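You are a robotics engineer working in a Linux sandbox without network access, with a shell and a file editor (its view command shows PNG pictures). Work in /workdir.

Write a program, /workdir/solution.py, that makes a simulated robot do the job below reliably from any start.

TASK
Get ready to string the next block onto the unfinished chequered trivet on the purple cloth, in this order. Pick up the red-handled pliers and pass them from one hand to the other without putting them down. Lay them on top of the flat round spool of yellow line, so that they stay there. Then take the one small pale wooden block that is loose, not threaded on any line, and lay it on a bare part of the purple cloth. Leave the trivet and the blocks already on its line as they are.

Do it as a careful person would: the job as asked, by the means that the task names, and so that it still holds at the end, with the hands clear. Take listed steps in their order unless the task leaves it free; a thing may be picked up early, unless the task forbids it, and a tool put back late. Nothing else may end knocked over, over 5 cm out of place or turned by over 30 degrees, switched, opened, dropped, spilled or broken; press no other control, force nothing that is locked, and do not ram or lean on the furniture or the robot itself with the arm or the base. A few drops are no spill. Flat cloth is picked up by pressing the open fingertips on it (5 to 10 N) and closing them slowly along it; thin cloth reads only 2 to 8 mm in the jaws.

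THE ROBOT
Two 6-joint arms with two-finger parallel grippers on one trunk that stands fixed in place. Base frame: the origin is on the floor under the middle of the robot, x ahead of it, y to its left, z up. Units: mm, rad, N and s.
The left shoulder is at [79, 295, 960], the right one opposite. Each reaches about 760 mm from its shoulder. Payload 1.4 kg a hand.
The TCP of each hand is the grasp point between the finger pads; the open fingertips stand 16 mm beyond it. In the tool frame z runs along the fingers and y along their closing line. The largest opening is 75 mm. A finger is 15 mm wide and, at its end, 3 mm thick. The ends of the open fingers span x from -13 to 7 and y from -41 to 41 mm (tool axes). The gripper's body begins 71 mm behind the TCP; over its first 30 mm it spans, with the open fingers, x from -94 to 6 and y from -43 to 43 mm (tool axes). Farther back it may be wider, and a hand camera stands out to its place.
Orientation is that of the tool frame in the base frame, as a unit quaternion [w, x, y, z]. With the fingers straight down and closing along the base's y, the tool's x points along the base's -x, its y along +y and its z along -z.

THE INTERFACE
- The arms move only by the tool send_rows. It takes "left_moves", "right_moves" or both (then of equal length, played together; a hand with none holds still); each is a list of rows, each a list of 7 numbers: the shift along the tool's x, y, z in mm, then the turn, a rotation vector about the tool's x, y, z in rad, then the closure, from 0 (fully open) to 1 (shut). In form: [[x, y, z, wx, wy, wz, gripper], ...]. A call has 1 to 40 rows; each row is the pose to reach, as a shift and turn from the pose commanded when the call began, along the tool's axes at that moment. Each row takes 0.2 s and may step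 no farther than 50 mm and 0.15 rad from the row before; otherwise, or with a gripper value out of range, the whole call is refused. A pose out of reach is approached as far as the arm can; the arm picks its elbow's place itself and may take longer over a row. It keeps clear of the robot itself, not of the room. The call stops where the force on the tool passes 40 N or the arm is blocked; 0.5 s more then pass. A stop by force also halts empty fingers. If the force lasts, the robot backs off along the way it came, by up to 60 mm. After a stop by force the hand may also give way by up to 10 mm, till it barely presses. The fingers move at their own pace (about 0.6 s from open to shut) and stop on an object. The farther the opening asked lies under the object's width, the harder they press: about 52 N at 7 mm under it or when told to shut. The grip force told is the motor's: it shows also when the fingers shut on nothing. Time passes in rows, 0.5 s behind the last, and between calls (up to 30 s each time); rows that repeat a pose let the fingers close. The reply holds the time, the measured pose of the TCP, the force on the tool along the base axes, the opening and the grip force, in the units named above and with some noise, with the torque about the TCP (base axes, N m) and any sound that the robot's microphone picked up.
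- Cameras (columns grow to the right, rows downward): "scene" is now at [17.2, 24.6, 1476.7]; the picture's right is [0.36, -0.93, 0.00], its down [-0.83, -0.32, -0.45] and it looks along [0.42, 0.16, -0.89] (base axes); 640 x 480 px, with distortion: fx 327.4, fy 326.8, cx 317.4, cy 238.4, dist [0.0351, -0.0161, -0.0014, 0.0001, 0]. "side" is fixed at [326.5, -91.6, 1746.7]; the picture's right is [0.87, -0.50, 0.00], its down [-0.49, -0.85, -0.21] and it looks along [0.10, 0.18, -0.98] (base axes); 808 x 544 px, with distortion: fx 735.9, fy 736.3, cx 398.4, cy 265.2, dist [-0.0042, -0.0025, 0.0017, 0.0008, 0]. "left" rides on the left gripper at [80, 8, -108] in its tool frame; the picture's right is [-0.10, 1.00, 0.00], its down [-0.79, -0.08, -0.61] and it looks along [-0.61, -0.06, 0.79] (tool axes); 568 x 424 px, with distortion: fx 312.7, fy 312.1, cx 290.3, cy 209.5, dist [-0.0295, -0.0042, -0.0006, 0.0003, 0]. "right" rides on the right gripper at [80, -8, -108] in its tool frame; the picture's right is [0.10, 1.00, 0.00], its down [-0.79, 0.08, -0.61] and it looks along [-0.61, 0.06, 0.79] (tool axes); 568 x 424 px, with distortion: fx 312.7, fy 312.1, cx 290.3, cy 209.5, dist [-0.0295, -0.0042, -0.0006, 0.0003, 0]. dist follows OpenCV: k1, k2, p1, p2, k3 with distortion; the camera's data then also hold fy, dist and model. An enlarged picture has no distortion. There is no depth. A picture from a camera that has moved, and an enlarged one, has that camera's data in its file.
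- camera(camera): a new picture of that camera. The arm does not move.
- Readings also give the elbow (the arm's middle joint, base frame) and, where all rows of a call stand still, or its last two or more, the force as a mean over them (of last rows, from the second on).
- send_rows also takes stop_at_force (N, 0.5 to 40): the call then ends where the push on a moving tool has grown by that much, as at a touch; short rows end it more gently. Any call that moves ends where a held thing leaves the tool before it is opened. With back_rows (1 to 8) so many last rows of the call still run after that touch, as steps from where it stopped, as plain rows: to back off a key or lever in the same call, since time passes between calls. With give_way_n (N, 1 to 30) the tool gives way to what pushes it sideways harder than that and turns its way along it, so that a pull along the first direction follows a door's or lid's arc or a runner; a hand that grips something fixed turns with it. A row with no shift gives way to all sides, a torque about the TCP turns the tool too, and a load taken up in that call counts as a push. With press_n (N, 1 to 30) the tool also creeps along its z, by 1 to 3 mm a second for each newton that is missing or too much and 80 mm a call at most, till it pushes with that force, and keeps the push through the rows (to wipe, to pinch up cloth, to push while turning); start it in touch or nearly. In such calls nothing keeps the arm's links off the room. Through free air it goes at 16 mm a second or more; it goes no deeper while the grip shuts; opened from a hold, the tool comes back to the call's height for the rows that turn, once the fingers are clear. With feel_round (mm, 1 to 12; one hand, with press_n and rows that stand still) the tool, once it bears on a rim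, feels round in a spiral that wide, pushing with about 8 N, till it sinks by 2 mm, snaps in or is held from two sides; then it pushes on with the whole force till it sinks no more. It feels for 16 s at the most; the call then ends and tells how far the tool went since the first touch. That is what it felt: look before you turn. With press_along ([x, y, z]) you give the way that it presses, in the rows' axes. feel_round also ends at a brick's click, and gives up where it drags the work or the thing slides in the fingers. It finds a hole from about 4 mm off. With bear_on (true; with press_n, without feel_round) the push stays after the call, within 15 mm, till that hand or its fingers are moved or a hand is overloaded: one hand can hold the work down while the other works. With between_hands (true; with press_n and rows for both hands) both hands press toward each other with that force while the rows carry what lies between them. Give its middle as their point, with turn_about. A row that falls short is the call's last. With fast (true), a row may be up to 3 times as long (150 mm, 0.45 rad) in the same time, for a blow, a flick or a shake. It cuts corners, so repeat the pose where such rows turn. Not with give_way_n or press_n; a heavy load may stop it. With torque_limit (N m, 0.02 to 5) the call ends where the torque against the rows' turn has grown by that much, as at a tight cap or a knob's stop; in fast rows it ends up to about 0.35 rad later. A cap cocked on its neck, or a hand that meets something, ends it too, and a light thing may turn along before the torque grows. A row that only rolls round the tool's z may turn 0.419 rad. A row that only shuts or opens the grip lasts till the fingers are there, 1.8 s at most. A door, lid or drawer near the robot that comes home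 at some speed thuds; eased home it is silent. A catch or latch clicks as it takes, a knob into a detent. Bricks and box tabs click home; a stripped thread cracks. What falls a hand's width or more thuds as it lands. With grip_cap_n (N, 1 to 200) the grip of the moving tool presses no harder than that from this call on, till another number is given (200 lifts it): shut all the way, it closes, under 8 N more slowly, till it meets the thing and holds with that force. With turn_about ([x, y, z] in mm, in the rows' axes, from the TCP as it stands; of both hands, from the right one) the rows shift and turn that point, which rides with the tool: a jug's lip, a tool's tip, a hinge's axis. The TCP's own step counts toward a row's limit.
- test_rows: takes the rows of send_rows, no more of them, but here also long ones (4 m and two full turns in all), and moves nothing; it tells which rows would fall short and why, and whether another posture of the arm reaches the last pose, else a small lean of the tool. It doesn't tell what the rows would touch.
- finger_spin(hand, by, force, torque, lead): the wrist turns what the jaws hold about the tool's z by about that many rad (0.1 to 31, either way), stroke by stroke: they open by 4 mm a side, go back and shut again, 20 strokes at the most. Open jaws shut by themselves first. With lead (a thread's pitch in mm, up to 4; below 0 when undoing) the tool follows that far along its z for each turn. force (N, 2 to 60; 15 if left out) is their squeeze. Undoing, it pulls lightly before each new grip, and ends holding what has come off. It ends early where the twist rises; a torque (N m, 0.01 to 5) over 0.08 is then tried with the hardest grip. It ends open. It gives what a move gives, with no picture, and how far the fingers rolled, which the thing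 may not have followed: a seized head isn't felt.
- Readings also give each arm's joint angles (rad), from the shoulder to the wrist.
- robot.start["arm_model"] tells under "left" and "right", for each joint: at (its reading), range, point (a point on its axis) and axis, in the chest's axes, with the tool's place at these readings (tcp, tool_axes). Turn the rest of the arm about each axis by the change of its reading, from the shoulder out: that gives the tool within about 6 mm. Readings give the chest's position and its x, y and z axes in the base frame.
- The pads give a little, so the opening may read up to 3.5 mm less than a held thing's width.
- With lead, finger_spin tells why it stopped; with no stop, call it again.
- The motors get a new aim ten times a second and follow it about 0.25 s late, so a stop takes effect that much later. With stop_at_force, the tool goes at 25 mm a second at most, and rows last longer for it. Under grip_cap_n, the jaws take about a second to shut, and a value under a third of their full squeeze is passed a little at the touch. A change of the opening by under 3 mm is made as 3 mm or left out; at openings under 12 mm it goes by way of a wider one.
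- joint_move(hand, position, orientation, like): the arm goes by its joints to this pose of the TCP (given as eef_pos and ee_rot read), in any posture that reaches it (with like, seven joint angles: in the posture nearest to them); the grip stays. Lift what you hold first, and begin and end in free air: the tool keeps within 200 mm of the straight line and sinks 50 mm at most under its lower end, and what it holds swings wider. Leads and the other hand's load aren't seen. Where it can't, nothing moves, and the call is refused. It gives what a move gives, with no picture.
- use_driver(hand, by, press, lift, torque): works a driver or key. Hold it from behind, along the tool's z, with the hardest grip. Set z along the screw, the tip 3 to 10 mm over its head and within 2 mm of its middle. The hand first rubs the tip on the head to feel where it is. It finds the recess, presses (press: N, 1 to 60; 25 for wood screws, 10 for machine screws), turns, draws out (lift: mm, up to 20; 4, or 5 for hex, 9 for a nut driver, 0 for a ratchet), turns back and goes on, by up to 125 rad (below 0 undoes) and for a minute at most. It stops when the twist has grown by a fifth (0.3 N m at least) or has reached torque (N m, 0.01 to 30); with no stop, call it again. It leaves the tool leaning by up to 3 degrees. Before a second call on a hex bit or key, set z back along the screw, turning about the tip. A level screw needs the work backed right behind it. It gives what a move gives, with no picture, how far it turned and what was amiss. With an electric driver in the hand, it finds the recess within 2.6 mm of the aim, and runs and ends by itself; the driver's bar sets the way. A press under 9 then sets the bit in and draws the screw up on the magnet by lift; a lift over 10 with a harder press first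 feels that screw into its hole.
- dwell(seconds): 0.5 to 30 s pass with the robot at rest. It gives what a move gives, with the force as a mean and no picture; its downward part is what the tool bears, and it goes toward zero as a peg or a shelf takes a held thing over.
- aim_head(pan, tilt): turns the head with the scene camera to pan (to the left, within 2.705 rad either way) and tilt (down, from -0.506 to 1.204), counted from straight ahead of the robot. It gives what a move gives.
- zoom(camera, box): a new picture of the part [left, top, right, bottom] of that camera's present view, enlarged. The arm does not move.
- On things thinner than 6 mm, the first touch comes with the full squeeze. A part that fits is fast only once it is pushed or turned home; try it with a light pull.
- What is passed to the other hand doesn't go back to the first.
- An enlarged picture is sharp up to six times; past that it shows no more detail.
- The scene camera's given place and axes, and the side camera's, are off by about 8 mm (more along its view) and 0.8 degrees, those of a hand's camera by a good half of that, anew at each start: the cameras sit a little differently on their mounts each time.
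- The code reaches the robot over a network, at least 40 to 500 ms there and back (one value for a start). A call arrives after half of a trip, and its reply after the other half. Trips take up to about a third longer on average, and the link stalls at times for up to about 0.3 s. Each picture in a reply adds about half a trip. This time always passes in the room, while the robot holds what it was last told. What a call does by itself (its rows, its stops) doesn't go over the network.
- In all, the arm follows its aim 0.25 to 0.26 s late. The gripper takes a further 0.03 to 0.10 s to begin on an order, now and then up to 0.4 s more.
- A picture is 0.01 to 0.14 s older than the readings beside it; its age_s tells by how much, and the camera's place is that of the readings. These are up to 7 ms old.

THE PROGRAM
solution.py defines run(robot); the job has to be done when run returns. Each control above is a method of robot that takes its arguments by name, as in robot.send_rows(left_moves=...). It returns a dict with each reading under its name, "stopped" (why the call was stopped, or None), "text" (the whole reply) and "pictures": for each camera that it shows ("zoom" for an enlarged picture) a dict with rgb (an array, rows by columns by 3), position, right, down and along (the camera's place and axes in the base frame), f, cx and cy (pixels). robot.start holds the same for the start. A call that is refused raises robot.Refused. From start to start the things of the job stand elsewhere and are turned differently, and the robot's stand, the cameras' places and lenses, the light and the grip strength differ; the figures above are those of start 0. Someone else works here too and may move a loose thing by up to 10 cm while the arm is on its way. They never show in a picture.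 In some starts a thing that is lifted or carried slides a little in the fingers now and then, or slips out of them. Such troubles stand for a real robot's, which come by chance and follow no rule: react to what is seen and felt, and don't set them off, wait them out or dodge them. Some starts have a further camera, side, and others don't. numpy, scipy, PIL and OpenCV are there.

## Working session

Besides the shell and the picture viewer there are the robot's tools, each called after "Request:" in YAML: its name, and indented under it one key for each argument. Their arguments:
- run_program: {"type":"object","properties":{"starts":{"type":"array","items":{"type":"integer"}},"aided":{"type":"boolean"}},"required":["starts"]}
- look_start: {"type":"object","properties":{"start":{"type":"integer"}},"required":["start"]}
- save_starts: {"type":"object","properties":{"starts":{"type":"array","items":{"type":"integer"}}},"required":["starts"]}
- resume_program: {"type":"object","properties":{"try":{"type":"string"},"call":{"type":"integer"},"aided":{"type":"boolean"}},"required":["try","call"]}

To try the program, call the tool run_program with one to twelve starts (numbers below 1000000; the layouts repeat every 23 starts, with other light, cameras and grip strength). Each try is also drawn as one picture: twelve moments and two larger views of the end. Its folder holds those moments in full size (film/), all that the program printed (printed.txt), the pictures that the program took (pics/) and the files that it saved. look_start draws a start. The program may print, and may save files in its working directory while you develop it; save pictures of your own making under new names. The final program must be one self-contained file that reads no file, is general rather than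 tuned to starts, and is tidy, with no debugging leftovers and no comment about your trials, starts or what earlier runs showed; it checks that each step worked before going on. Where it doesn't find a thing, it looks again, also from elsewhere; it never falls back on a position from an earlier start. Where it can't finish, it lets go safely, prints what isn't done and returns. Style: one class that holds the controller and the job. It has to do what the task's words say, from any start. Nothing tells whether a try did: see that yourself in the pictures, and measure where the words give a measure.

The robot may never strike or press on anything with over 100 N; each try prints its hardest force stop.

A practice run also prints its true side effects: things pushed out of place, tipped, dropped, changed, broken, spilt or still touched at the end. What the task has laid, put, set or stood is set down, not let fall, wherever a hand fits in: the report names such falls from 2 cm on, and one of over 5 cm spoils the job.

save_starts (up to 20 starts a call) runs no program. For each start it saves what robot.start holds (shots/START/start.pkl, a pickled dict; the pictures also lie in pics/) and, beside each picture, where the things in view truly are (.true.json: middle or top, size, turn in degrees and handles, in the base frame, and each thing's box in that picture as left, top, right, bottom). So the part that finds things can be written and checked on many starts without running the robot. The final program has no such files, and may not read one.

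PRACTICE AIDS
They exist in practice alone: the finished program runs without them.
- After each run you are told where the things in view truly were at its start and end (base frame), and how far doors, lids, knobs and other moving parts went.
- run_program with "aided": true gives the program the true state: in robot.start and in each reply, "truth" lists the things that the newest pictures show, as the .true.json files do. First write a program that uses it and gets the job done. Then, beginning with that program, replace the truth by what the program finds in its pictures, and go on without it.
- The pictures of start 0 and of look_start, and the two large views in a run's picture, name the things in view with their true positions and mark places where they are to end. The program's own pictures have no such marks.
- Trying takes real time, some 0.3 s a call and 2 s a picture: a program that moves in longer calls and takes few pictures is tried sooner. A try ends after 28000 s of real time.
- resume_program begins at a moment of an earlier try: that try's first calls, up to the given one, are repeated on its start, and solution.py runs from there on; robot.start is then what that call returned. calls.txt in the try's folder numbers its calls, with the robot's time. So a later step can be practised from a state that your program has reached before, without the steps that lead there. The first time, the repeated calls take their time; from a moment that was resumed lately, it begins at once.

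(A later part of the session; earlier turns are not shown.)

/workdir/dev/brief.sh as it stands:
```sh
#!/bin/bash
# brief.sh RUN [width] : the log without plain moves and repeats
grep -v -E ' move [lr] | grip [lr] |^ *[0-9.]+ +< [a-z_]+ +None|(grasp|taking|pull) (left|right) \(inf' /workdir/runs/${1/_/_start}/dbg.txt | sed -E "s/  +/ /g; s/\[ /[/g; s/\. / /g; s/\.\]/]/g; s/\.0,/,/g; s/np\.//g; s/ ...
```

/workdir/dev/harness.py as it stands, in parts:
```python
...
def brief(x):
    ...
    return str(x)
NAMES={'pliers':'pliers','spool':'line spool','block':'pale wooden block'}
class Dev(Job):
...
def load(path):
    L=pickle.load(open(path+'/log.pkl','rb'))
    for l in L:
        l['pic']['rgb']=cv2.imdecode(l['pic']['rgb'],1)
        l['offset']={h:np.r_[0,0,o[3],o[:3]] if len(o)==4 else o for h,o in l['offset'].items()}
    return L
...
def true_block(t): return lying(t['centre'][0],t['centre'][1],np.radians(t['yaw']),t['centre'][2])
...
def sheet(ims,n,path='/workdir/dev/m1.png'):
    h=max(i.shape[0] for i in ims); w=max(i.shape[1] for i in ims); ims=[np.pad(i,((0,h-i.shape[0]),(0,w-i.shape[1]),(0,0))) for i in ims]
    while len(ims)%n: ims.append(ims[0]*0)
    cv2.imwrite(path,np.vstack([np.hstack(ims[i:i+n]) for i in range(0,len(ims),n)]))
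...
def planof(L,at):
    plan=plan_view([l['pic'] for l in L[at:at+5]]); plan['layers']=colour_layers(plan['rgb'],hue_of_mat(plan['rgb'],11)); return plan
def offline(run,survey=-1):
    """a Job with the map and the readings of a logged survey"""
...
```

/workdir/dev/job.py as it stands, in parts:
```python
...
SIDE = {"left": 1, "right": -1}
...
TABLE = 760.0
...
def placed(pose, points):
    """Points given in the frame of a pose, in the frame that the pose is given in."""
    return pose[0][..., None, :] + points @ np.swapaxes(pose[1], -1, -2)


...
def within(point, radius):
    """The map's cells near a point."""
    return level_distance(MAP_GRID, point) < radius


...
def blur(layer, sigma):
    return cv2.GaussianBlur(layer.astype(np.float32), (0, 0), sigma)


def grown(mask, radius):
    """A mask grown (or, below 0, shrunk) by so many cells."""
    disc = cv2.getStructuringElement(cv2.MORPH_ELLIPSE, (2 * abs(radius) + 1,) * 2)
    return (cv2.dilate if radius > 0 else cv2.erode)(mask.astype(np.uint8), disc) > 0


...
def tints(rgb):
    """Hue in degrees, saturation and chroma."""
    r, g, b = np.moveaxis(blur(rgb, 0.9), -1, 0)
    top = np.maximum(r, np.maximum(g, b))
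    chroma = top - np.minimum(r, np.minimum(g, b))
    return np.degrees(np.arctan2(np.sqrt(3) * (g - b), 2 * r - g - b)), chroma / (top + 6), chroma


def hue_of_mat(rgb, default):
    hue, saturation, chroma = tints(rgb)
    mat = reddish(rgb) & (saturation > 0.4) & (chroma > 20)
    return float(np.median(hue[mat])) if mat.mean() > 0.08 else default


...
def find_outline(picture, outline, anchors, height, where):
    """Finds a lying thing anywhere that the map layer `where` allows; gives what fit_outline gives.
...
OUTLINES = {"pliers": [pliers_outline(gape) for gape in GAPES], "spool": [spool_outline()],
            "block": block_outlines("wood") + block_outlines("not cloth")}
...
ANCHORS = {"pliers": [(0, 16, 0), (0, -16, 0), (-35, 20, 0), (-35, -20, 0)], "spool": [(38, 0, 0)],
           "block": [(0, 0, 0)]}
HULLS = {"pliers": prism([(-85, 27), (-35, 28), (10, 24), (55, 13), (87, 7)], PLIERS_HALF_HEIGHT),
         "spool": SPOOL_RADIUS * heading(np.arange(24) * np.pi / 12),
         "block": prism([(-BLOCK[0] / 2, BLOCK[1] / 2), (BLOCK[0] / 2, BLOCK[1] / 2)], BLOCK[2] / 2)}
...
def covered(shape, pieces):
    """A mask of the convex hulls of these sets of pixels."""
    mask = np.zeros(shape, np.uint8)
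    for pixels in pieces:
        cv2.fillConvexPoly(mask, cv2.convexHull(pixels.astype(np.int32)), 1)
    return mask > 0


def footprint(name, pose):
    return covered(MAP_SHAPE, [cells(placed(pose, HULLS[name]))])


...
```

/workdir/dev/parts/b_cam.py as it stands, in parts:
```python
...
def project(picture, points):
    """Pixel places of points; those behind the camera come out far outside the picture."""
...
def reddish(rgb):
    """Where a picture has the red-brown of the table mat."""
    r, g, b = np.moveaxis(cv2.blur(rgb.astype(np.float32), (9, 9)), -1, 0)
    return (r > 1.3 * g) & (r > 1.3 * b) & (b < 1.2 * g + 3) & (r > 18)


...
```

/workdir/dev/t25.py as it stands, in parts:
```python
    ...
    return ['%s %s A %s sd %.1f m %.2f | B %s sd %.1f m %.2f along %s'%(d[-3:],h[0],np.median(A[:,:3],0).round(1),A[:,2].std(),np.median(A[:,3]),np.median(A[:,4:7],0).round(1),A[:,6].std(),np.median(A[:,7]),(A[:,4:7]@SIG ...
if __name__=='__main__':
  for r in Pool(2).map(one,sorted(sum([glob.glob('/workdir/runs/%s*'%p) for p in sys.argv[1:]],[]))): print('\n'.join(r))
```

View /workdir/dev/m1.png

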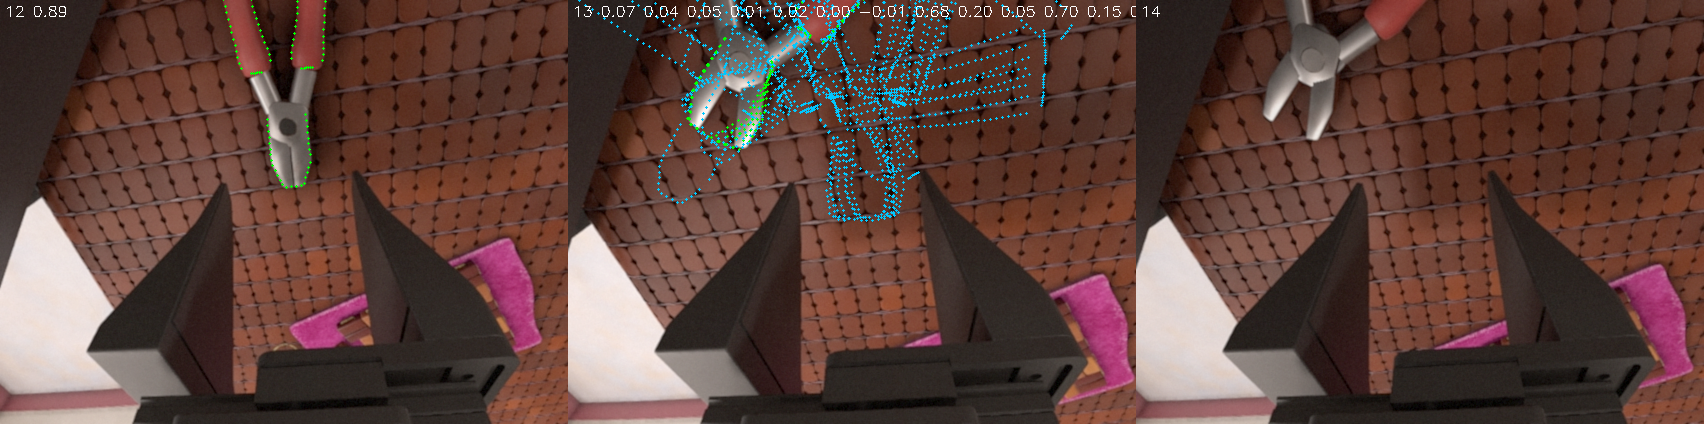

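```bash
cd /workdir && dev/brief.sh 022_119 170 | sed -n 1,45p; echo; dev/brief.sh 022_121 170 | sed -n 1,70p | grep -v taking
```

```text
 16 survey #2 {pliers: [289 315 768 ]@-151, spool: [500 -44 782]@-110, block: [433 -109 764 ]@117, cloth: [497 144 762 ]@0} yaw 45 {pliers: False, block: False} ..
 16 > pass_pliers
 16 = block_grasp left (2.4, [432 -105 777.4] z(-63,20), 35.0)
 16 = block_grasp right (2.6, [436 -114 777.1] z(117,36), 35.0)
 16 = pliers_grasp left (4.5, [247 292 777.5] z(-151,15), 55.0)
 16 = taking right (8.9, [-25 0 4.7] z(0,14))
 16 = taking left (12.5, [-27 0 4.9] z(0,28))
 16 > pick_up left pliers pliers_grasp 200
 16 = pliers_grasp left (4.5, [247 292 777.5] z(-151,15), 55.0)
 37 sight #7 l pliers [323 357 768 ]@160 .. off [0 0 3] [-0 -2 -4.5] true [322, 389, 768.0]@-176
 37 = pliers_grasp left (3.9, [278 374 777.5] z(160,15), 55.0)
 47 sight #8 l pliers [322 368 768 ]@172 .. off [0 0 2] [-1 -1 -4.3] true [322, 389, 768.0]@-176
 53 sight #9 l pliers [323 366 768 ]@169 .. off [0 0 2] [-1 -1 -4.4] true [322, 389, 768.0]@-176
 59 sight #10 l pliers [323 365 768 ]@168 .. off [0 0 0] [-1 -1 -4.5] true [322, 389, 768.0]@-176
 65 sight #11 l pliers [327 367 768 ]@171 .. off [0 0 0] [-1 -1 -4.5] true [322, 389, 768.0]@-176
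 73 held #12 l [-53 1 -4.9] x [0.94 -0.19 0.27] z [0.27 0.01 -0.96] ..
 73 < pick_up True
 73 > hand_over left right
 78 = taking right (8.7, [-25 0 4.7] z(0,14))
 78 = meeting left [533 89 879.1] z(-77,90)
 97 held #13 l [-53 1 -4.9] x [0.94 -0.19 0.27] z [0.27 0.01 -0.96] ..
 112 > close_in right [-25 0 4.7] z(0,14) [481 82 891.6] z(-93,92)
 112 = line right False
 118 > pass_pliers
 118 > hand_over left right
 131 = taking right (8.7, [-25 0 4.7] z(0,14))
 131 = meeting left [581 81 881.8] z(-77,92)
 138 held #16 l [-53 1 -4.9] x [0.94 -0.19 0.27] z [0.27 0.01 -0.96] ..
 154 > close_in right [-25 0 4.7] z(0,14) [530 75 887.1] z(-93,92)
 179 < close_in [-23 1 11.1] z(-178,14) ..
 180 = line right False
 180 held #21 r [-23 -0 10.7] x [-0.97 0 0.24] z [-0.24 -0.01 -0.97] ..
 180 > lay_pliers
 180 > put_down right spool
 203 = laying right (8.5, [493 -77 799.4] z(78,14), 61.9)
 217 held #22 r [-23 -0 10.8] x [-0.97 0 0.25] z [-0.25 0.01 -0.97] ..
 217 sight #22 r spool [500 -44 782]@-110 .. off [-6 8 -0] [-2 3 1.7] true [507, -61, 771.0]@-3
 217 = laying right (7.8, [494 -76 799.5] z(82,14), 61.9)
 224 held #23 r [-22 -0 10.7] x [-0.97 0 0.25] z [-0.25 -0 -0.97] 0.97/0.80
 224 sight #23 r spool [500 -44 782]@-110 .. off [-6 8 -2] [-2 3 1.5] true [507, -61, 771.0]@-3
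 228 held #24 r [-22 -0 10.8] x [-0.97 0 0.25] z [-0.25 -0.01 -0.97] 0.97/0.80
 228 sight #24 r spool [500 -44 782 ]@-110 0.97/0.80 0.65/0.21 off [-6 8 -1] [-2 3 0.8] true [507, -61, 771.0]@-3
 232 held #25 r [-22 -0 10.2] x [-0.97 -0 0.25] z [-0.25 -0 -0.97] 0.98/0.79
 232 sight #25 r spool [500 -44 782 ]@-110 0.98/0.79 off [-6 8 -1] [-2 3 0.9] true [507, -61, 771.0]@-3
 241 < put_down [499 -53 797.8] z(51,180)

 17 survey #2 {pliers: [380 408 768 ]@160, spool: [553 -37 782 ]@-40, block: [665 49 764 ]@37, cloth: [523 129 762]@0} yaw 45 {pliers: False, block: False} ..
 17 > pass_pliers
 17 = block_grasp left (7.6, [659 53 776.8] z(-35,40), 47.0)
 17 > pull_block
 17 = block_pull left (2.2, [677 43 773.2] z(-22,40), 0, [-46 19 -0 ])
 17 = block_pull right (6.4, [678 54 772.3] z(15,48), 0, [-49 2 -0 ])
 36 sight #7 l block [665 49 764 ]@39 1.00/1.00 off [11 6 7] [0 -2 -3.9] true [643, 47, 764.0]@-141
 36 = block_pull left (1.7, [677 43 773.2] z(-22,40), 0, [-46 19 -0 ])
 39 sight #8 l block [665 50 764 ]@39 1.00/1.00 off [11 6 7] [0 -2 -3.7] true [643, 47, 764.0]@-141
 43 sight #9 l block [666 51 764 ]@40 0.98/0.82 off [11 6 8] [0 -2 -3.8] true [643, 47, 764.0]@-141
 46 sight #10 l block [665 50 764 ]@39 0.98/0.66 off [11 6 8] [0 -2 -3.9] true [643, 47, 764.0]@-141
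 55 < pull_block True
 55 = block_grasp left (3.9, [632 66 777.1] z(-44,36), 47.0)
 55 = pliers_grasp left (3.8, [333 425 776.9] z(160,8), 55.0)
 55 > pick_up left pliers pliers_grasp 200
 55 = pliers_grasp left (3.8, [333 425 776.9] z(160,8), 55.0)
 77 sight #12 l pliers None .. off [11 6 0] [-2 -3 -3.2] true [428, 477, 768.0]@153
 77 < pick_up False
 77 > pass_pliers
 91 survey #13 {pliers: [431 466 768 ]@138, spool: [552 -37 782 ]@-40, block: [634 58 764 ]@46, cloth: [523 129 762]@0} yaw 45 {pliers: False, block: False} ..
 91 = block_grasp left (4, [630 62 777.1] z(-44,36), 47.0)
 91 = pliers_grasp left (0.5, [395 498 776.8] z(138,8), 55.0)
 91 > pick_up left pliers pliers_grasp 200
 91 = pliers_grasp left (0.5, [395 498 776.8] z(138,8), 55.0)
 122 sight #18 l pliers [431 466 768 ]@140 .. off [11 1 4] [-1 -3 -3.3] true [428, 477, 768.0]@153
 122 = pliers_grasp left (0.2, [393 498 776 ] z(0,0), 55.0)
 127 sight #19 l pliers [430 466 768 ]@140 .. off [11 1 6] [-0 -3 -3.7] true [428, 477, 768.0]@153
 132 sight #20 l pliers [430 465 768 ]@140 .. off [11 1 6] [-0 -3 -3.8] true [428, 477, 768.0]@153
 137 sight #21 l pliers [430 463 768 ]@140 .. off [11 1 6] [-0 -3 -3.6] true [428, 477, 768.0]@153
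 144 held #22 l [53 2 10.8] x [-1 -0.05 0.01] z [-0.01 -0 -1 ] 0.97/0.35
 144 < pick_up True
 144 > hand_over left right
 146 = meeting left [568 102 889.4] z(-71,96)
 165 held #23 l [54 2 13.8] x [-1 -0.05 -0.01] z [0.01 0.01 -1 ] ..
 179 > close_in right [-26 0 4.9] z(0,21) [524 70 891.6] z(-71,97)
 205 < close_in [-22 -1 13.4] z(-179,21) ..
 210 held #28 r [-23 0 13.1] x [-0.94 0.01 0.35] z [-0.35 -0 -0.94] ..
 210 > lay_pliers
 210 > put_down right spool
 228 = laying right (0.6, [518 -43 799.5] z(9,21), 62.3)
 237 held #29 r [-23 -0 12.7] x [-0.93 0.01 0.36] z [-0.36 0.01 -0.93] ..
 237 sight #29 r spool [552 -37 782 ]@-40 .. off [19 3 0] [-1 -3 2.3] true [537, -39, 771.0]@101
 237 = laying right (0, [519 -43 799.7] z(11,21), 62.3)
 244 held #30 r [-23 -0 12.5] x [-0.93 0.01 0.36] z [-0.36 0.01 -0.93] 0.97/0.79
 244 sight #30 r spool [553 -39 782 ]@-40 0.97/0.79 0.94/0.38 off [19 3 1] [-1 -2 2.9] true [537, -39, 771.0]@101
 248 held #31 r [-23 -0 12.8] x [-0.93 0.01 0.36] z [-0.36 0.01 -0.93] ..
 248 sight #31 r spool [553 -39 782 ]@-40 .. off [19 3 0] [-1 -2 3 ] true [537, -39, 771.0]@101
 255 held #32 r [-22 -0 12.5] x [-0.93 0.01 0.37] z [-0.37 0.01 -0.93] 0.98/0.80
 255 sight #32 r spool [553 -39 782 ]@-40 0.98/0.80 off [19 3 1] [-1 -3 2.8] true [538, -38, 771.0]@102
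 264 < put_down [543 -40 794.9] z(8,180)
 274 survey #34 {pliers: [548 -35 790 ]@8, spool: [560 -36 782 ]@-70, block: [634 57 764 ]@45, cloth: [523 129 762]@0} yaw 45 {pliers: True_, block: False} ..
 274 > lay_block
 274 = block_grasp left (3.9, [630 62 777.1] z(-45,36), 47.0)
 274 > pick_up left block block_grasp 25
 295 sight #39 l block [634 57 764 ]@50 .. off [22 3 5] [0 -3 -3.4] true [614, 55, 764.0]@-131
 295 = block_grasp left (2.7, [630 61 777.3] z(-40,32), 47.0)
 300 sight #40 l block [635 55 764 ]@55 .. off [22 3 4] [0 -2 -3.9] true [614, 55, 764.0]@-131
 303 sight #41 l block [634 56 764 ]@52 .. off [22 3 4] [0 -2 -4 ] true [614, 55, 764.0]@-131
 307 sight #42 l block [635 55 764 ]@49 .. off [22 3 5] [0 -2 -3.8] true [614, 55, 764.0]@-131
 314 < pick_up True
 314 > put_down left cloth
 314 = laying left (0.1, [515 135 780.5] z(-39,32), 34.1)
 321 sight #44 l cloth [523 129 762]@0 off [17 2 3] [-0 -3 -4.5] 
 323 sight #45 l cloth [523 129 762]@0 off [19 5 4] [-0 -3 -4.5] 
 327 sight #46 l cloth [523 129 762]@0 off [17 8 4] [-0 -2 -4.5] 
```

```bash
cd /workdir && dev/brief.sh 022_119 170 | sed -n 45,60p; cat > dev/t26.py <<'E'
import sys; sys.path.insert(0,'/workdir/dev')
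from harness import *
run=sys.argv[1]; n=int(sys.argv[2]) if len(sys.argv)>2 else 0
j=offline(run,n); L=j.L; plan=planof(L,j.at)
T=L[j.at]['T']; print(j.places['block'], T.get('pale wooden block',{}).get('centre'))
j.places['block']=None
where=j.where('block')
for o in OUTLINES['block']:
    f=find_outline(plan,o,ANCHORS['block'],TABLE+4,where); print(o[0][0],brief(f[0]),f[1:])
t=true_block(T['pale wooden block'])
for o in OUTLINES['block']:
    f=find_outline(plan,o,ANCHORS['block'],TABLE+4,where&within(t[0],35)); print('near true',o[0][0],brief(f[0]),f[1:])
im=(255*(plan['rgb'][...,::-1]/255.)**.7).astype(np.uint8); w=np.repeat((np.nan_to_num(plan['layers']['wood'])*255).astype(np.uint8)[...,None],3,2); w[...,0][where]=120
c=lambda a:cv2.resize(a[280:620,150:480],None,fx=2.4,fy=2.4,interpolation=cv2.INTER_CUBIC)
sheet([c(im),c(w)],2)
E
python dev/t26.py 022_119
```

```text
 241 < put_down [499 -53 797.8] z(51,180)
 253 survey #27 {pliers: [499 -50 790 ]@79, spool: [498 -43 782 ]@10, block: [676 165 764 ]@9, cloth: [497 144 762 ]@0} yaw 45 {pliers: True_, block: False} ..
 253 > lay_block
 253 = block_grasp left (2.7, [669 164 776.8] z(3,40), 35.0)
 253 > pick_up left block block_grasp 25
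 273 sight #32 l block [676 165 764 ]@10 1.00/1.00 off [-10 21 -2] [2 -0 -3.3] true [683, 146, 764.0]@11
 273 = block_grasp left (2, [669 164 776.8] z(4,40), 35.0)
 277 sight #33 l block [677 167 764 ]@10 1.00/1.00 off [-10 21 -2] [3 -0 -3.3] true [683, 146, 764.0]@11
 280 sight #34 l block [677 168 764 ]@9 0.99/1.00 off [-10 21 -2] [3 -0 -3.4] true [683, 146, 764.0]@11
 284 sight #35 l block [677 168 764 ]@7 0.95/1.00 off [-10 21 -2] [3 -0 -3.4] true [683, 146, 764.0]@11
 291 < pick_up True
 291 > put_down left cloth
 291 = laying left (0.1, [493 144 778.7] z(-3,40), 21.2)
 298 sight #37 l cloth [497 144 762 ]@0 off [-10 21 -1] [3 -1 -2.7] 
 298 = laying left (0, [493 144 778.7] z(-3,40), 21.2)
 301 sight #38 l cloth [497 144 762 ]@0 off [-12 18 -1] [3 -1 -2.8] 
(array([ 433.85, -109.46,  764.  ]), array([[-0.46, -0.89,  0.  ],
       [ 0.89, -0.46,  0.  ],
       [ 0.  ,  0.  ,  1.  ]])) [683.0, 146.0, 764.0]
wood [ 433.8 -109.5  764. ]@117 (np.float64(0.7177683366995056), np.float64(1.0))
wood [337.2 -48.6 764. ]@-39 (np.float64(0.6648126896777141), np.float64(1.0))
not cloth [564.4 321.7 764. ]@161 (np.float64(0.35503608597950503), np.float64(1.0))
not cloth [552.1 324.5 764. ]@154 (np.float64(0.41038923599071014), np.float64(1.0))
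near true wood [676.2 165.  764. ]@11 (np.float64(0.9797222106400031), np.float64(1.0))
near true wood [677.4 163.1 764. ]@10 (np.float64(0.4756110747785945), np.float64(1.0))
near true not cloth None (0.0, 0.0)
near true not cloth None (0.0, 0.0)
```

View /workdir/dev/m1.png

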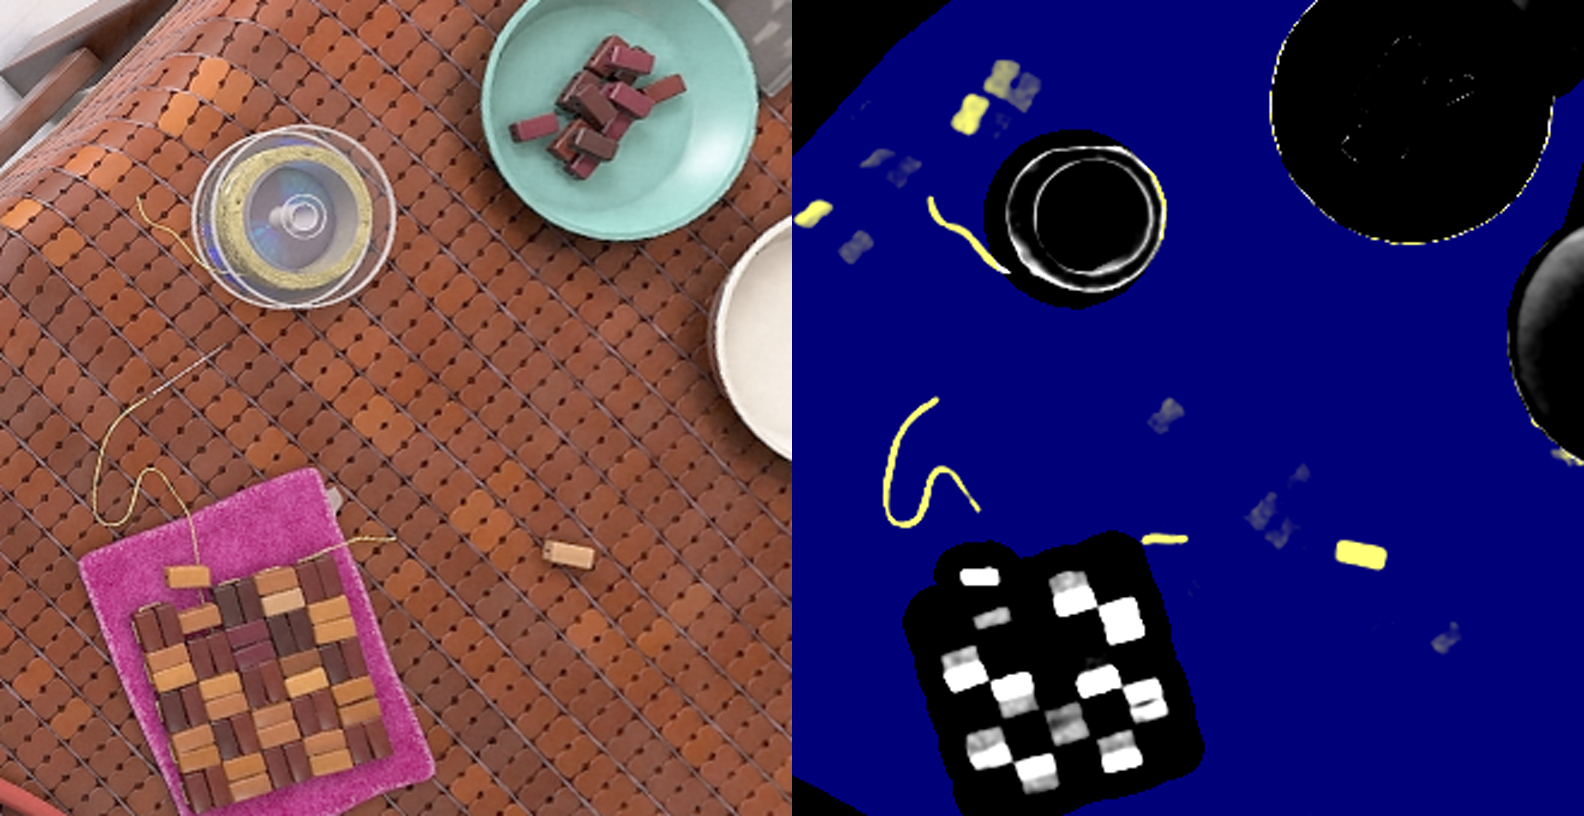

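```bash
cd /workdir && ls runs | sed 's/_start.*//' | uniq -c | tr '\n' ' '; cat > dev/t27.py <<'E'
import sys,glob,os; sys.path.insert(0,'/workdir/dev')
from harness import *
from multiprocessing import Pool
def one(d):
    try: j=offline(d.split('/')[-1].replace('start',''),0)
    except Exception as e: return None
    L=j.L; plan=planof(L,j.at); T=L[j.at]['T']
    if 'pale wooden block' not in T: return None
    t=true_block(T['pale wooden block']); j.places['block']=None; where=j.where('block')
    f=find_outline(plan,OUTLINES['block'][0],ANCHORS['block'],TABLE+4,within(t[0],35)&where)
    if f[0] is None: return d[-12:]+' none'
    h,s,c=tints(plan['rgb']); mh=hue_of_mat(plan['rgb'],11); v=blur(plan['rgb'],.9).max(2)
    m=grown(footprint('block',f[0]),-2); mat=grown(j.table,-20)&where&~grown(m,12)&(plan['layers']['mat']>.5)
    tiles=grown(grown(mat&(h-mh>4.5),-3),0)
    ms,mv=np.median(s[mat]),np.median(v[mat])
    r='%s fit %.2f mat h%.0f s%.2f v%3.0f | block dh %.1f s %.2f (%.2f) v %.2f'%(d[-12:],f[1],mh,ms,mv,np.median(h[m])-mh,np.median(s[m]),np.median(s[m])/ms,np.median(v[m])/mv)
    if tiles.sum()>5: r+=' | tiles n%d dh %.1f s %.2f (%.2f) v %.2f'%(tiles.sum(),np.percentile(h[tiles]-mh,90),np.percentile(s[tiles],10),np.percentile(s[tiles],10)/ms,np.percentile(v[tiles],90)/mv)
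    return r
if __name__=='__main__':
    for r in Pool(2).map(one,sorted(sum([glob.glob('/workdir/runs/%s*'%p) for p in sys.argv[1:]],[]))):
        if r: print(r)
E
python dev/t27.py 017 018 019 021 022
```

```text
      1 003       2 004       1 005       1 006       1 007       3 008       4 009       1 010       2 011       3 012       4 013       6 014       6 015       1 016       4 017       1 018       7 019       6 020      12 021       8 022 s/017_start0 fit 0.96 mat h12 s0.62 v 93 | block dh 11.6 s 0.53 (0.85) v 2.04 | tiles n73 dh 6.8 s 0.71 (1.13) v 2.17
/017_start12 fit 0.98 mat h12 s0.61 v 91 | block dh 13.2 s 0.52 (0.85) v 2.05 | tiles n102 dh 6.9 s 0.68 (1.11) v 2.12
/017_start13 fit 0.98 mat h10 s0.59 v120 | block dh 15.1 s 0.44 (0.75) v 1.92 | tiles n362 dh 8.3 s 0.65 (1.11) v 2.13
/017_start15 fit 0.97 mat h10 s0.53 v 70 | block dh 12.4 s 0.44 (0.83) v 2.10 | tiles n419 dh 6.9 s 0.63 (1.18) v 1.65
s/019_start1 fit 0.95 mat h12 s0.62 v 86 | block dh 11.0 s 0.54 (0.87) v 2.02
/019_start18 fit 0.99 mat h11 s0.60 v 91 | block dh 10.8 s 0.44 (0.74) v 2.10 | tiles n240 dh 7.7 s 0.68 (1.13) v 2.18
/019_start19 fit 0.94 mat h11 s0.64 v 93 | block dh 11.7 s 0.54 (0.84) v 2.06 | tiles n174 dh 7.7 s 0.71 (1.11) v 2.43
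s/019_start2 fit 0.97 mat h13 s0.63 v 89 | block dh 11.3 s 0.54 (0.87) v 2.05 | tiles n78 dh 6.6 s 0.71 (1.14) v 2.15
/019_start20 fit 0.94 mat h12 s0.65 v106 | block dh 11.7 s 0.52 (0.81) v 1.88 | tiles n60 dh 8.0 s 0.62 (0.96) v 2.31
/019_start21 fit 0.95 mat h11 s0.59 v 98 | block dh 12.7 s 0.51 (0.87) v 2.09 | tiles n147 dh 6.6 s 0.66 (1.12) v 2.01
/019_start22 fit 0.95 mat h12 s0.66 v103 | block dh 11.7 s 0.57 (0.86) v 2.12 | tiles n75 dh 6.3 s 0.73 (1.11) v 2.23
021_start106 fit 0.99 mat h11 s0.61 v105 | block dh 12.5 s 0.50 (0.82) v 2.05 | tiles n79 dh 5.5 s 0.69 (1.12) v 1.61
021_start107 fit 0.97 mat h12 s0.64 v 82 | block dh 10.7 s 0.54 (0.85) v 2.21 | tiles n117 dh 8.4 s 0.40 (0.63) v 1.60
021_start108 fit 0.98 mat h10 s0.60 v105 | block dh 15.0 s 0.40 (0.67) v 2.12 | tiles n483 dh 8.8 s 0.66 (1.11) v 2.19
021_start109 fit 0.97 mat h12 s0.61 v102 | block dh 12.3 s 0.52 (0.84) v 1.95 | tiles n71 dh 8.0 s 0.67 (1.10) v 2.30
021_start110 fit 0.99 mat h13 s0.63 v 92 | block dh 12.5 s 0.50 (0.79) v 2.09 | tiles n161 dh 7.3 s 0.69 (1.10) v 2.23
021_start111 fit 0.99 mat h12 s0.63 v 92 | block dh 12.4 s 0.53 (0.84) v 2.13 | tiles n119 dh 6.8 s 0.70 (1.12) v 2.30
021_start112 fit 0.81 mat h10 s0.57 v 86 | block dh 11.8 s 0.48 (0.84) v 1.82 | tiles n246 dh 7.7 s 0.67 (1.17) v 2.36
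021_start113 fit 0.99 mat h12 s0.58 v 86 | block dh 13.8 s 0.50 (0.87) v 2.09 | tiles n216 dh 7.4 s 0.68 (1.19) v 2.11
021_start114 fit 0.99 mat h12 s0.59 v 93 | block dh 12.7 s 0.50 (0.84) v 2.07 | tiles n140 dh 7.3 s 0.69 (1.16) v 2.18
021_start115 fit 0.98 mat h12 s0.58 v 93 | block dh 13.1 s 0.49 (0.84) v 2.06 | tiles n141 dh 7.3 s 0.66 (1.13) v 2.08
021_start116 fit 0.92 mat h12 s0.60 v 86 | block dh 11.3 s 0.53 (0.89) v 1.91
021_start117 fit 0.97 mat h12 s0.61 v 82 | block dh 11.9 s 0.52 (0.85) v 2.08 | tiles n247 dh 7.3 s 0.70 (1.15) v 2.28
022_start106 fit 0.99 mat h11 s0.61 v104 | block dh 12.3 s 0.50 (0.82) v 2.03 | tiles n79 dh 5.6 s 0.72 (1.17) v 1.61
022_start112 fit 0.81 mat h10 s0.57 v 86 | block dh 11.9 s 0.48 (0.85) v 1.80 | tiles n259 dh 7.6 s 0.67 (1.17) v 2.35
022_start117 fit 0.97 mat h12 s0.61 v 82 | block dh 12.0 s 0.52 (0.85) v 2.08 | tiles n236 dh 7.2 s 0.70 (1.15) v 2.27
022_start118 fit 0.90 mat h13 s0.66 v 84 | block dh 11.0 s 0.57 (0.86) v 2.09 | tiles n42 dh 6.2 s 0.72 (1.09) v 2.24
022_start119 fit 0.98 mat h11 s0.60 v 97 | block dh 12.9 s 0.50 (0.84) v 2.05 | tiles n300 dh 8.3 s 0.68 (1.13) v 2.27
022_start120 fit 0.99 mat h11 s0.62 v105 | block dh 11.8 s 0.53 (0.86) v 1.96 | tiles n128 dh 7.2 s 0.69 (1.12) v 2.13
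022_start121 fit 0.97 mat h11 s0.62 v 94 | block dh 12.1 s 0.52 (0.84) v 2.12 | tiles n137 dh 6.8 s 0.69 (1.11) v 2.20
022_start122 fit 0.83 mat h12 s0.66 v113 | block dh 9.3 s 0.63 (0.95) v 1.88 | tiles n25610 dh 8.4 s 0.29 (0.43) v 1.77
```

```bash
cd /workdir && sed -n 1,98p dev/parts/b_cam.py; cat > dev/t28.py <<'E'
import sys,glob,os; sys.path.insert(0,'/workdir/dev')
from harness import *
from multiprocessing import Pool
def one(d):
    if not os.path.exists(d+'/log.pkl'): return None
    L=load(d); rows=[]
    for i,l in enumerate(L):
        if l['cam'] not in SIDE: continue
        for cam,o,r,g in l['fits']:
            if o[0][0]=='wood' and r[1]>.8 and r[2]>.9:
                p=dict(l['pic'],pose=cam); h,s,c=tints(p['rgb']); mat=reddish(p['rgb'])&(s>.4)&(c>20)
                m=grown(covered(h.shape,[project(p,placed(r[0],HULLS['block']))]),-8); mh=np.median(h[mat]); ms=np.median(s[mat])
                t=grown(mat&(h-mh>5)&(h-mh<9.5)&~grown(m,20),-8)
                rows.append([np.median(h[m])-mh,np.median(s[m]),np.median(s[m])/ms,ms,np.median(s[t])/ms if t.sum()>20 else np.nan]); break
    if rows:
        A=np.array(rows); return '%s n%d dh %.1f-%.1f s %.2f-%.2f ratio %.2f-%.2f mat %.2f-%.2f tile %s'%(d[-12:],len(A),*np.c_[A.min(0),A.max(0)][:4].ravel(),A[np.isfinite(A[:,4]),4].round(2)[:5])
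if __name__=='__main__':
    for r in Pool(2).map(one,sorted(sum([glob.glob('/workdir/runs/%s*'%p) for p in sys.argv[1:]],[]))):
        if r: print(r)
E
python dev/t28.py 019 021 022; python dev/t26.py 022_122
```

```text
# ---------------------------------------------------------------------------------------------- pictures

def project(picture, points):
    """Pixel places of points; those behind the camera come out far outside the picture."""
    position, axes = picture["pose"]
    local = (points - position) @ axes
    depth = np.maximum(local[..., 2], 1e-3)
    x, y = local[..., 0] / depth, local[..., 1] / depth
    k1, k2, p1, p2, k3 = picture.get("dist", np.zeros(5))
    r2 = np.minimum(x * x + y * y, 2.0)
    radial = 1 + r2 * (k1 + r2 * (k2 + r2 * k3))
    x, y = (x * radial + 2 * p1 * x * y + p2 * (r2 + 2 * x * x), y * radial + p1 * (r2 + 2 * y * y) + 2 * p2 * x * y)
    pixels = np.stack([picture["cx"] + picture["f"] * x, picture["cy"] + picture.get("fy", picture["f"]) * y], -1)
    return np.clip(pixels, -2e4, 2e4).astype(np.float32)


def sample(picture, layer, points, outside=0.0):
    """Values of a layer of the picture where it shows a 2-D array of points."""
    return cv2.remap(layer.astype(np.float32, copy=False), project(picture, points), None, cv2.INTER_LINEAR,
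                     borderValue=outside)


def blur(layer, sigma):
    return cv2.GaussianBlur(layer.astype(np.float32), (0, 0), sigma)


def grown(mask, radius):
    """A mask grown (or, below 0, shrunk) by so many cells."""
    disc = cv2.getStructuringElement(cv2.MORPH_ELLIPSE, (2 * abs(radius) + 1,) * 2)
    return (cv2.dilate if radius > 0 else cv2.erode)(mask.astype(np.uint8), disc) > 0


def reddish(rgb):
    """Where a picture has the red-brown of the table mat."""
    r, g, b = np.moveaxis(cv2.blur(rgb.astype(np.float32), (9, 9)), -1, 0)
    return (r > 1.3 * g) & (r > 1.3 * b) & (b < 1.2 * g + 3) & (r > 18)


def offset_pose(pose, offset):
    """A pose shifted by offset[:3] and turned about its own position by offset[3:]."""
    return pose[0] + offset[:3], turned(offset[3:]) @ pose[1]


def weave_offset(picture, reading, mat_yaw, flat, guess):
    """How the hand truly stands against its reading: the offset under which the mat's weave looks regular.

    The picture's pose is that in the tool frame.  The view is laid onto the flat part of the table; the phase of
    the weave's two waves must then be the same everywhere, and its drift gives the error in turn and height.
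    """
    cell, size, stride = 1.5, 300, 8
    waves = 2 * np.pi * heading(mat_yaw + np.array([0, np.pi / 2])) / WEAVE[:, None]
    mat = grown(reddish(picture["rgb"]), -2)
    brightness = np.log(picture["rgb"].sum(2) + 20.0)
    prior = np.diag(1 / np.array([6.0, 0.035, 0.035, 0.035]) ** 2)
    offset = guess.copy()
    for spacings in ((1,), (1, 3), (2, 6), (2, 6)):
        tool = offset_pose(reading, offset)
        view = dict(picture, pose=compose(tool, picture["pose"]))
        eye, along = view["pose"][0], view["pose"][1][:, 2]
        height = max(eye[2] - TABLE, 1.0)
        centre = eye[:2] + along[:2] * min(0.7 * height / max(-along[2], 1e-3), 150)
        grid = level_grid(centre - cell * size / 2, cell, (size, size), TABLE)
        depth = (grid - eye) @ along
        sharp = (depth > 5) & (depth ** 2 < 4 * height * view["f"])
        seen = ((sample(view, mat, grid) > 0.5) & sharp & on_map(flat, grid)).astype(float)
        texture = sample(view, brightness, grid)
        texture = (texture - blur(texture * seen, 5) / (blur(seen, 5) + 1e-4)) * seen
        texture = np.clip(texture / np.sqrt(blur(texture ** 2, 8) / (blur(seen, 8) + 1e-3) + 1e-5), -3, 3)
        covered = blur(seen, 7)[::stride, ::stride] > 0.6
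        rays, levers = grid[::stride, ::stride] - eye, grid[::stride, ::stride] - tool[0]
        moves = [np.broadcast_to(UP, rays.shape)] + [np.cross(axis, levers) for axis in np.eye(3)]
        slides = np.stack([move - rays * move[..., 2:] / rays[..., 2:] for move in moves], -1)
        slopes, drifts = [], []
        for wave in waves:
            phase = grid @ wave
            local = (blur(texture * np.cos(phase), 7) - 1j * blur(texture * np.sin(phase), 7))[::stride, ::stride]
            local, slope = local * covered, wave @ slides
            for n in spacings:
                for a, b in ((np.s_[n:], np.s_[:-n]), (np.s_[:, n:], np.s_[:, :-n])):
                    drift = local[a] * local[b].conj()
                    clear = np.abs(drift) > 0.003
                    slopes.append((slope[a] - slope[b])[clear])
                    drifts.append(drift[clear])
        slopes, drifts = np.concatenate(slopes), np.concatenate(drifts)
        if len(drifts) < 50:
            return guess
        strength, drifts = np.abs(drifts) / np.abs(drifts).mean(), np.angle(drifts)
        weights, scatter = strength, 0.5
        for _ in range(6):
            weighted = slopes.T * weights / (4 * scatter) ** 2
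            step = np.linalg.solve(weighted @ slopes + prior, weighted @ drifts + prior @ (guess - offset)[2:])
            misses = drifts - slopes @ step
            scatter = max(0.05, 1.5 * np.median(np.abs(misses)))
            weights = strength / (1 + (misses / (1.5 * scatter)) ** 2)
        offset[2:] += step
    return offset
s/019_start1 n4 dh 9.2-9.9 s 0.52-0.55 ratio 0.82-0.85 mat 0.63-0.65 tile []
/019_start18 n8 dh 7.9-13.1 s 0.44-0.51 ratio 0.74-1.01 mat 0.50-0.61 tile []
/019_start20 n7 dh 10.8-14.0 s 0.48-0.49 ratio 0.76-0.81 mat 0.60-0.64 tile [1.03 1.06 1.05 1.05]
/019_start21 n3 dh 8.5-11.4 s 0.51-0.52 ratio 0.82-0.85 mat 0.61-0.61 tile []
/019_start22 n4 dh 9.1-12.5 s 0.55-0.56 ratio 0.85-0.87 mat 0.65-0.65 tile []
021_start107 n4 dh 10.1-12.1 s 0.51-0.53 ratio 0.84-0.87 mat 0.60-0.61 tile []
021_start108 n3 dh 10.4-12.0 s 0.50-0.50 ratio 0.79-0.80 mat 0.63-0.64 tile []
021_start109 n7 dh 9.8-12.1 s 0.54-0.55 ratio 0.83-0.86 mat 0.64-0.66 tile []
021_start110 n7 dh 11.1-12.7 s 0.49-0.51 ratio 0.77-0.81 mat 0.61-0.65 tile []
021_start111 n3 dh 10.3-11.6 s 0.52-0.52 ratio 0.84-0.88 mat 0.60-0.62 tile []
021_start112 n9 dh 10.7-12.0 s 0.45-0.48 ratio 0.76-0.90 mat 0.53-0.59 tile [1.23]
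021_start113 n8 dh 10.2-12.0 s 0.49-0.51 ratio 0.81-0.83 mat 0.61-0.63 tile []
021_start114 n4 dh 11.2-12.9 s 0.46-0.50 ratio 0.76-0.85 mat 0.59-0.61 tile [1.06 0.9 ]
021_start116 n4 dh 8.7-10.9 s 0.53-0.54 ratio 0.84-0.87 mat 0.62-0.64 tile []
022_start106 n4 dh 9.9-12.3 s 0.49-0.51 ratio 0.83-0.86 mat 0.59-0.60 tile []
022_start112 n7 dh 10.9-12.0 s 0.45-0.48 ratio 0.75-0.90 mat 0.53-0.60 tile [1.08 1.16]
022_start117 n4 dh 8.9-10.3 s 0.51-0.54 ratio 0.83-0.91 mat 0.59-0.62 tile [1.]
022_start118 n7 dh 9.2-10.9 s 0.51-0.53 ratio 0.82-0.89 mat 0.60-0.64 tile [1.09 1.11 0.97 0.99 1.  ]
022_start119 n4 dh 10.1-11.8 s 0.48-0.51 ratio 0.81-0.85 mat 0.59-0.60 tile []
022_start120 n6 dh 9.8-11.7 s 0.51-0.54 ratio 0.82-0.85 mat 0.62-0.63 tile [1.11 1.15 0.82]
022_start121 n3 dh 10.3-10.7 s 0.53-0.54 ratio 0.84-0.84 mat 0.63-0.64 tile [0.98]
022_start122 n7 dh 8.9-11.6 s 0.54-0.57 ratio 0.82-0.90 mat 0.63-0.66 tile []
(array([718.85, -20.45, 764.  ]), array([[ 0.19, -0.98,  0.  ],
       [ 0.98,  0.19,  0.  ],
       [ 0.  ,  0.  ,  1.  ]])) [709.0, -11.0, 764.0]
wood [718.8 -20.5 764. ]@79 (np.float64(0.8258396924780258), np.float64(1.0))
wood [716.1 -20.8 764. ]@88 (np.float64(0.8450153591601473), np.float64(1.0))
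not cloth [551.6 327.7 764. ]@167 (np.float64(0.34474053607449273), np.float64(1.0))
not cloth [663.  227.5 764. ]@65 (np.float64(0.38803228299672665), np.float64(1.0))
near true wood [718.8 -20.5 764. ]@79 (np.float64(0.8258396924780258), np.float64(1.0))
near true wood [716.1 -20.8 764. ]@88 (np.float64(0.8450153591601473), np.float64(1.0))
near true not cloth None (0.0, 0.0)
near true not cloth None (0.0, 0.0)
```

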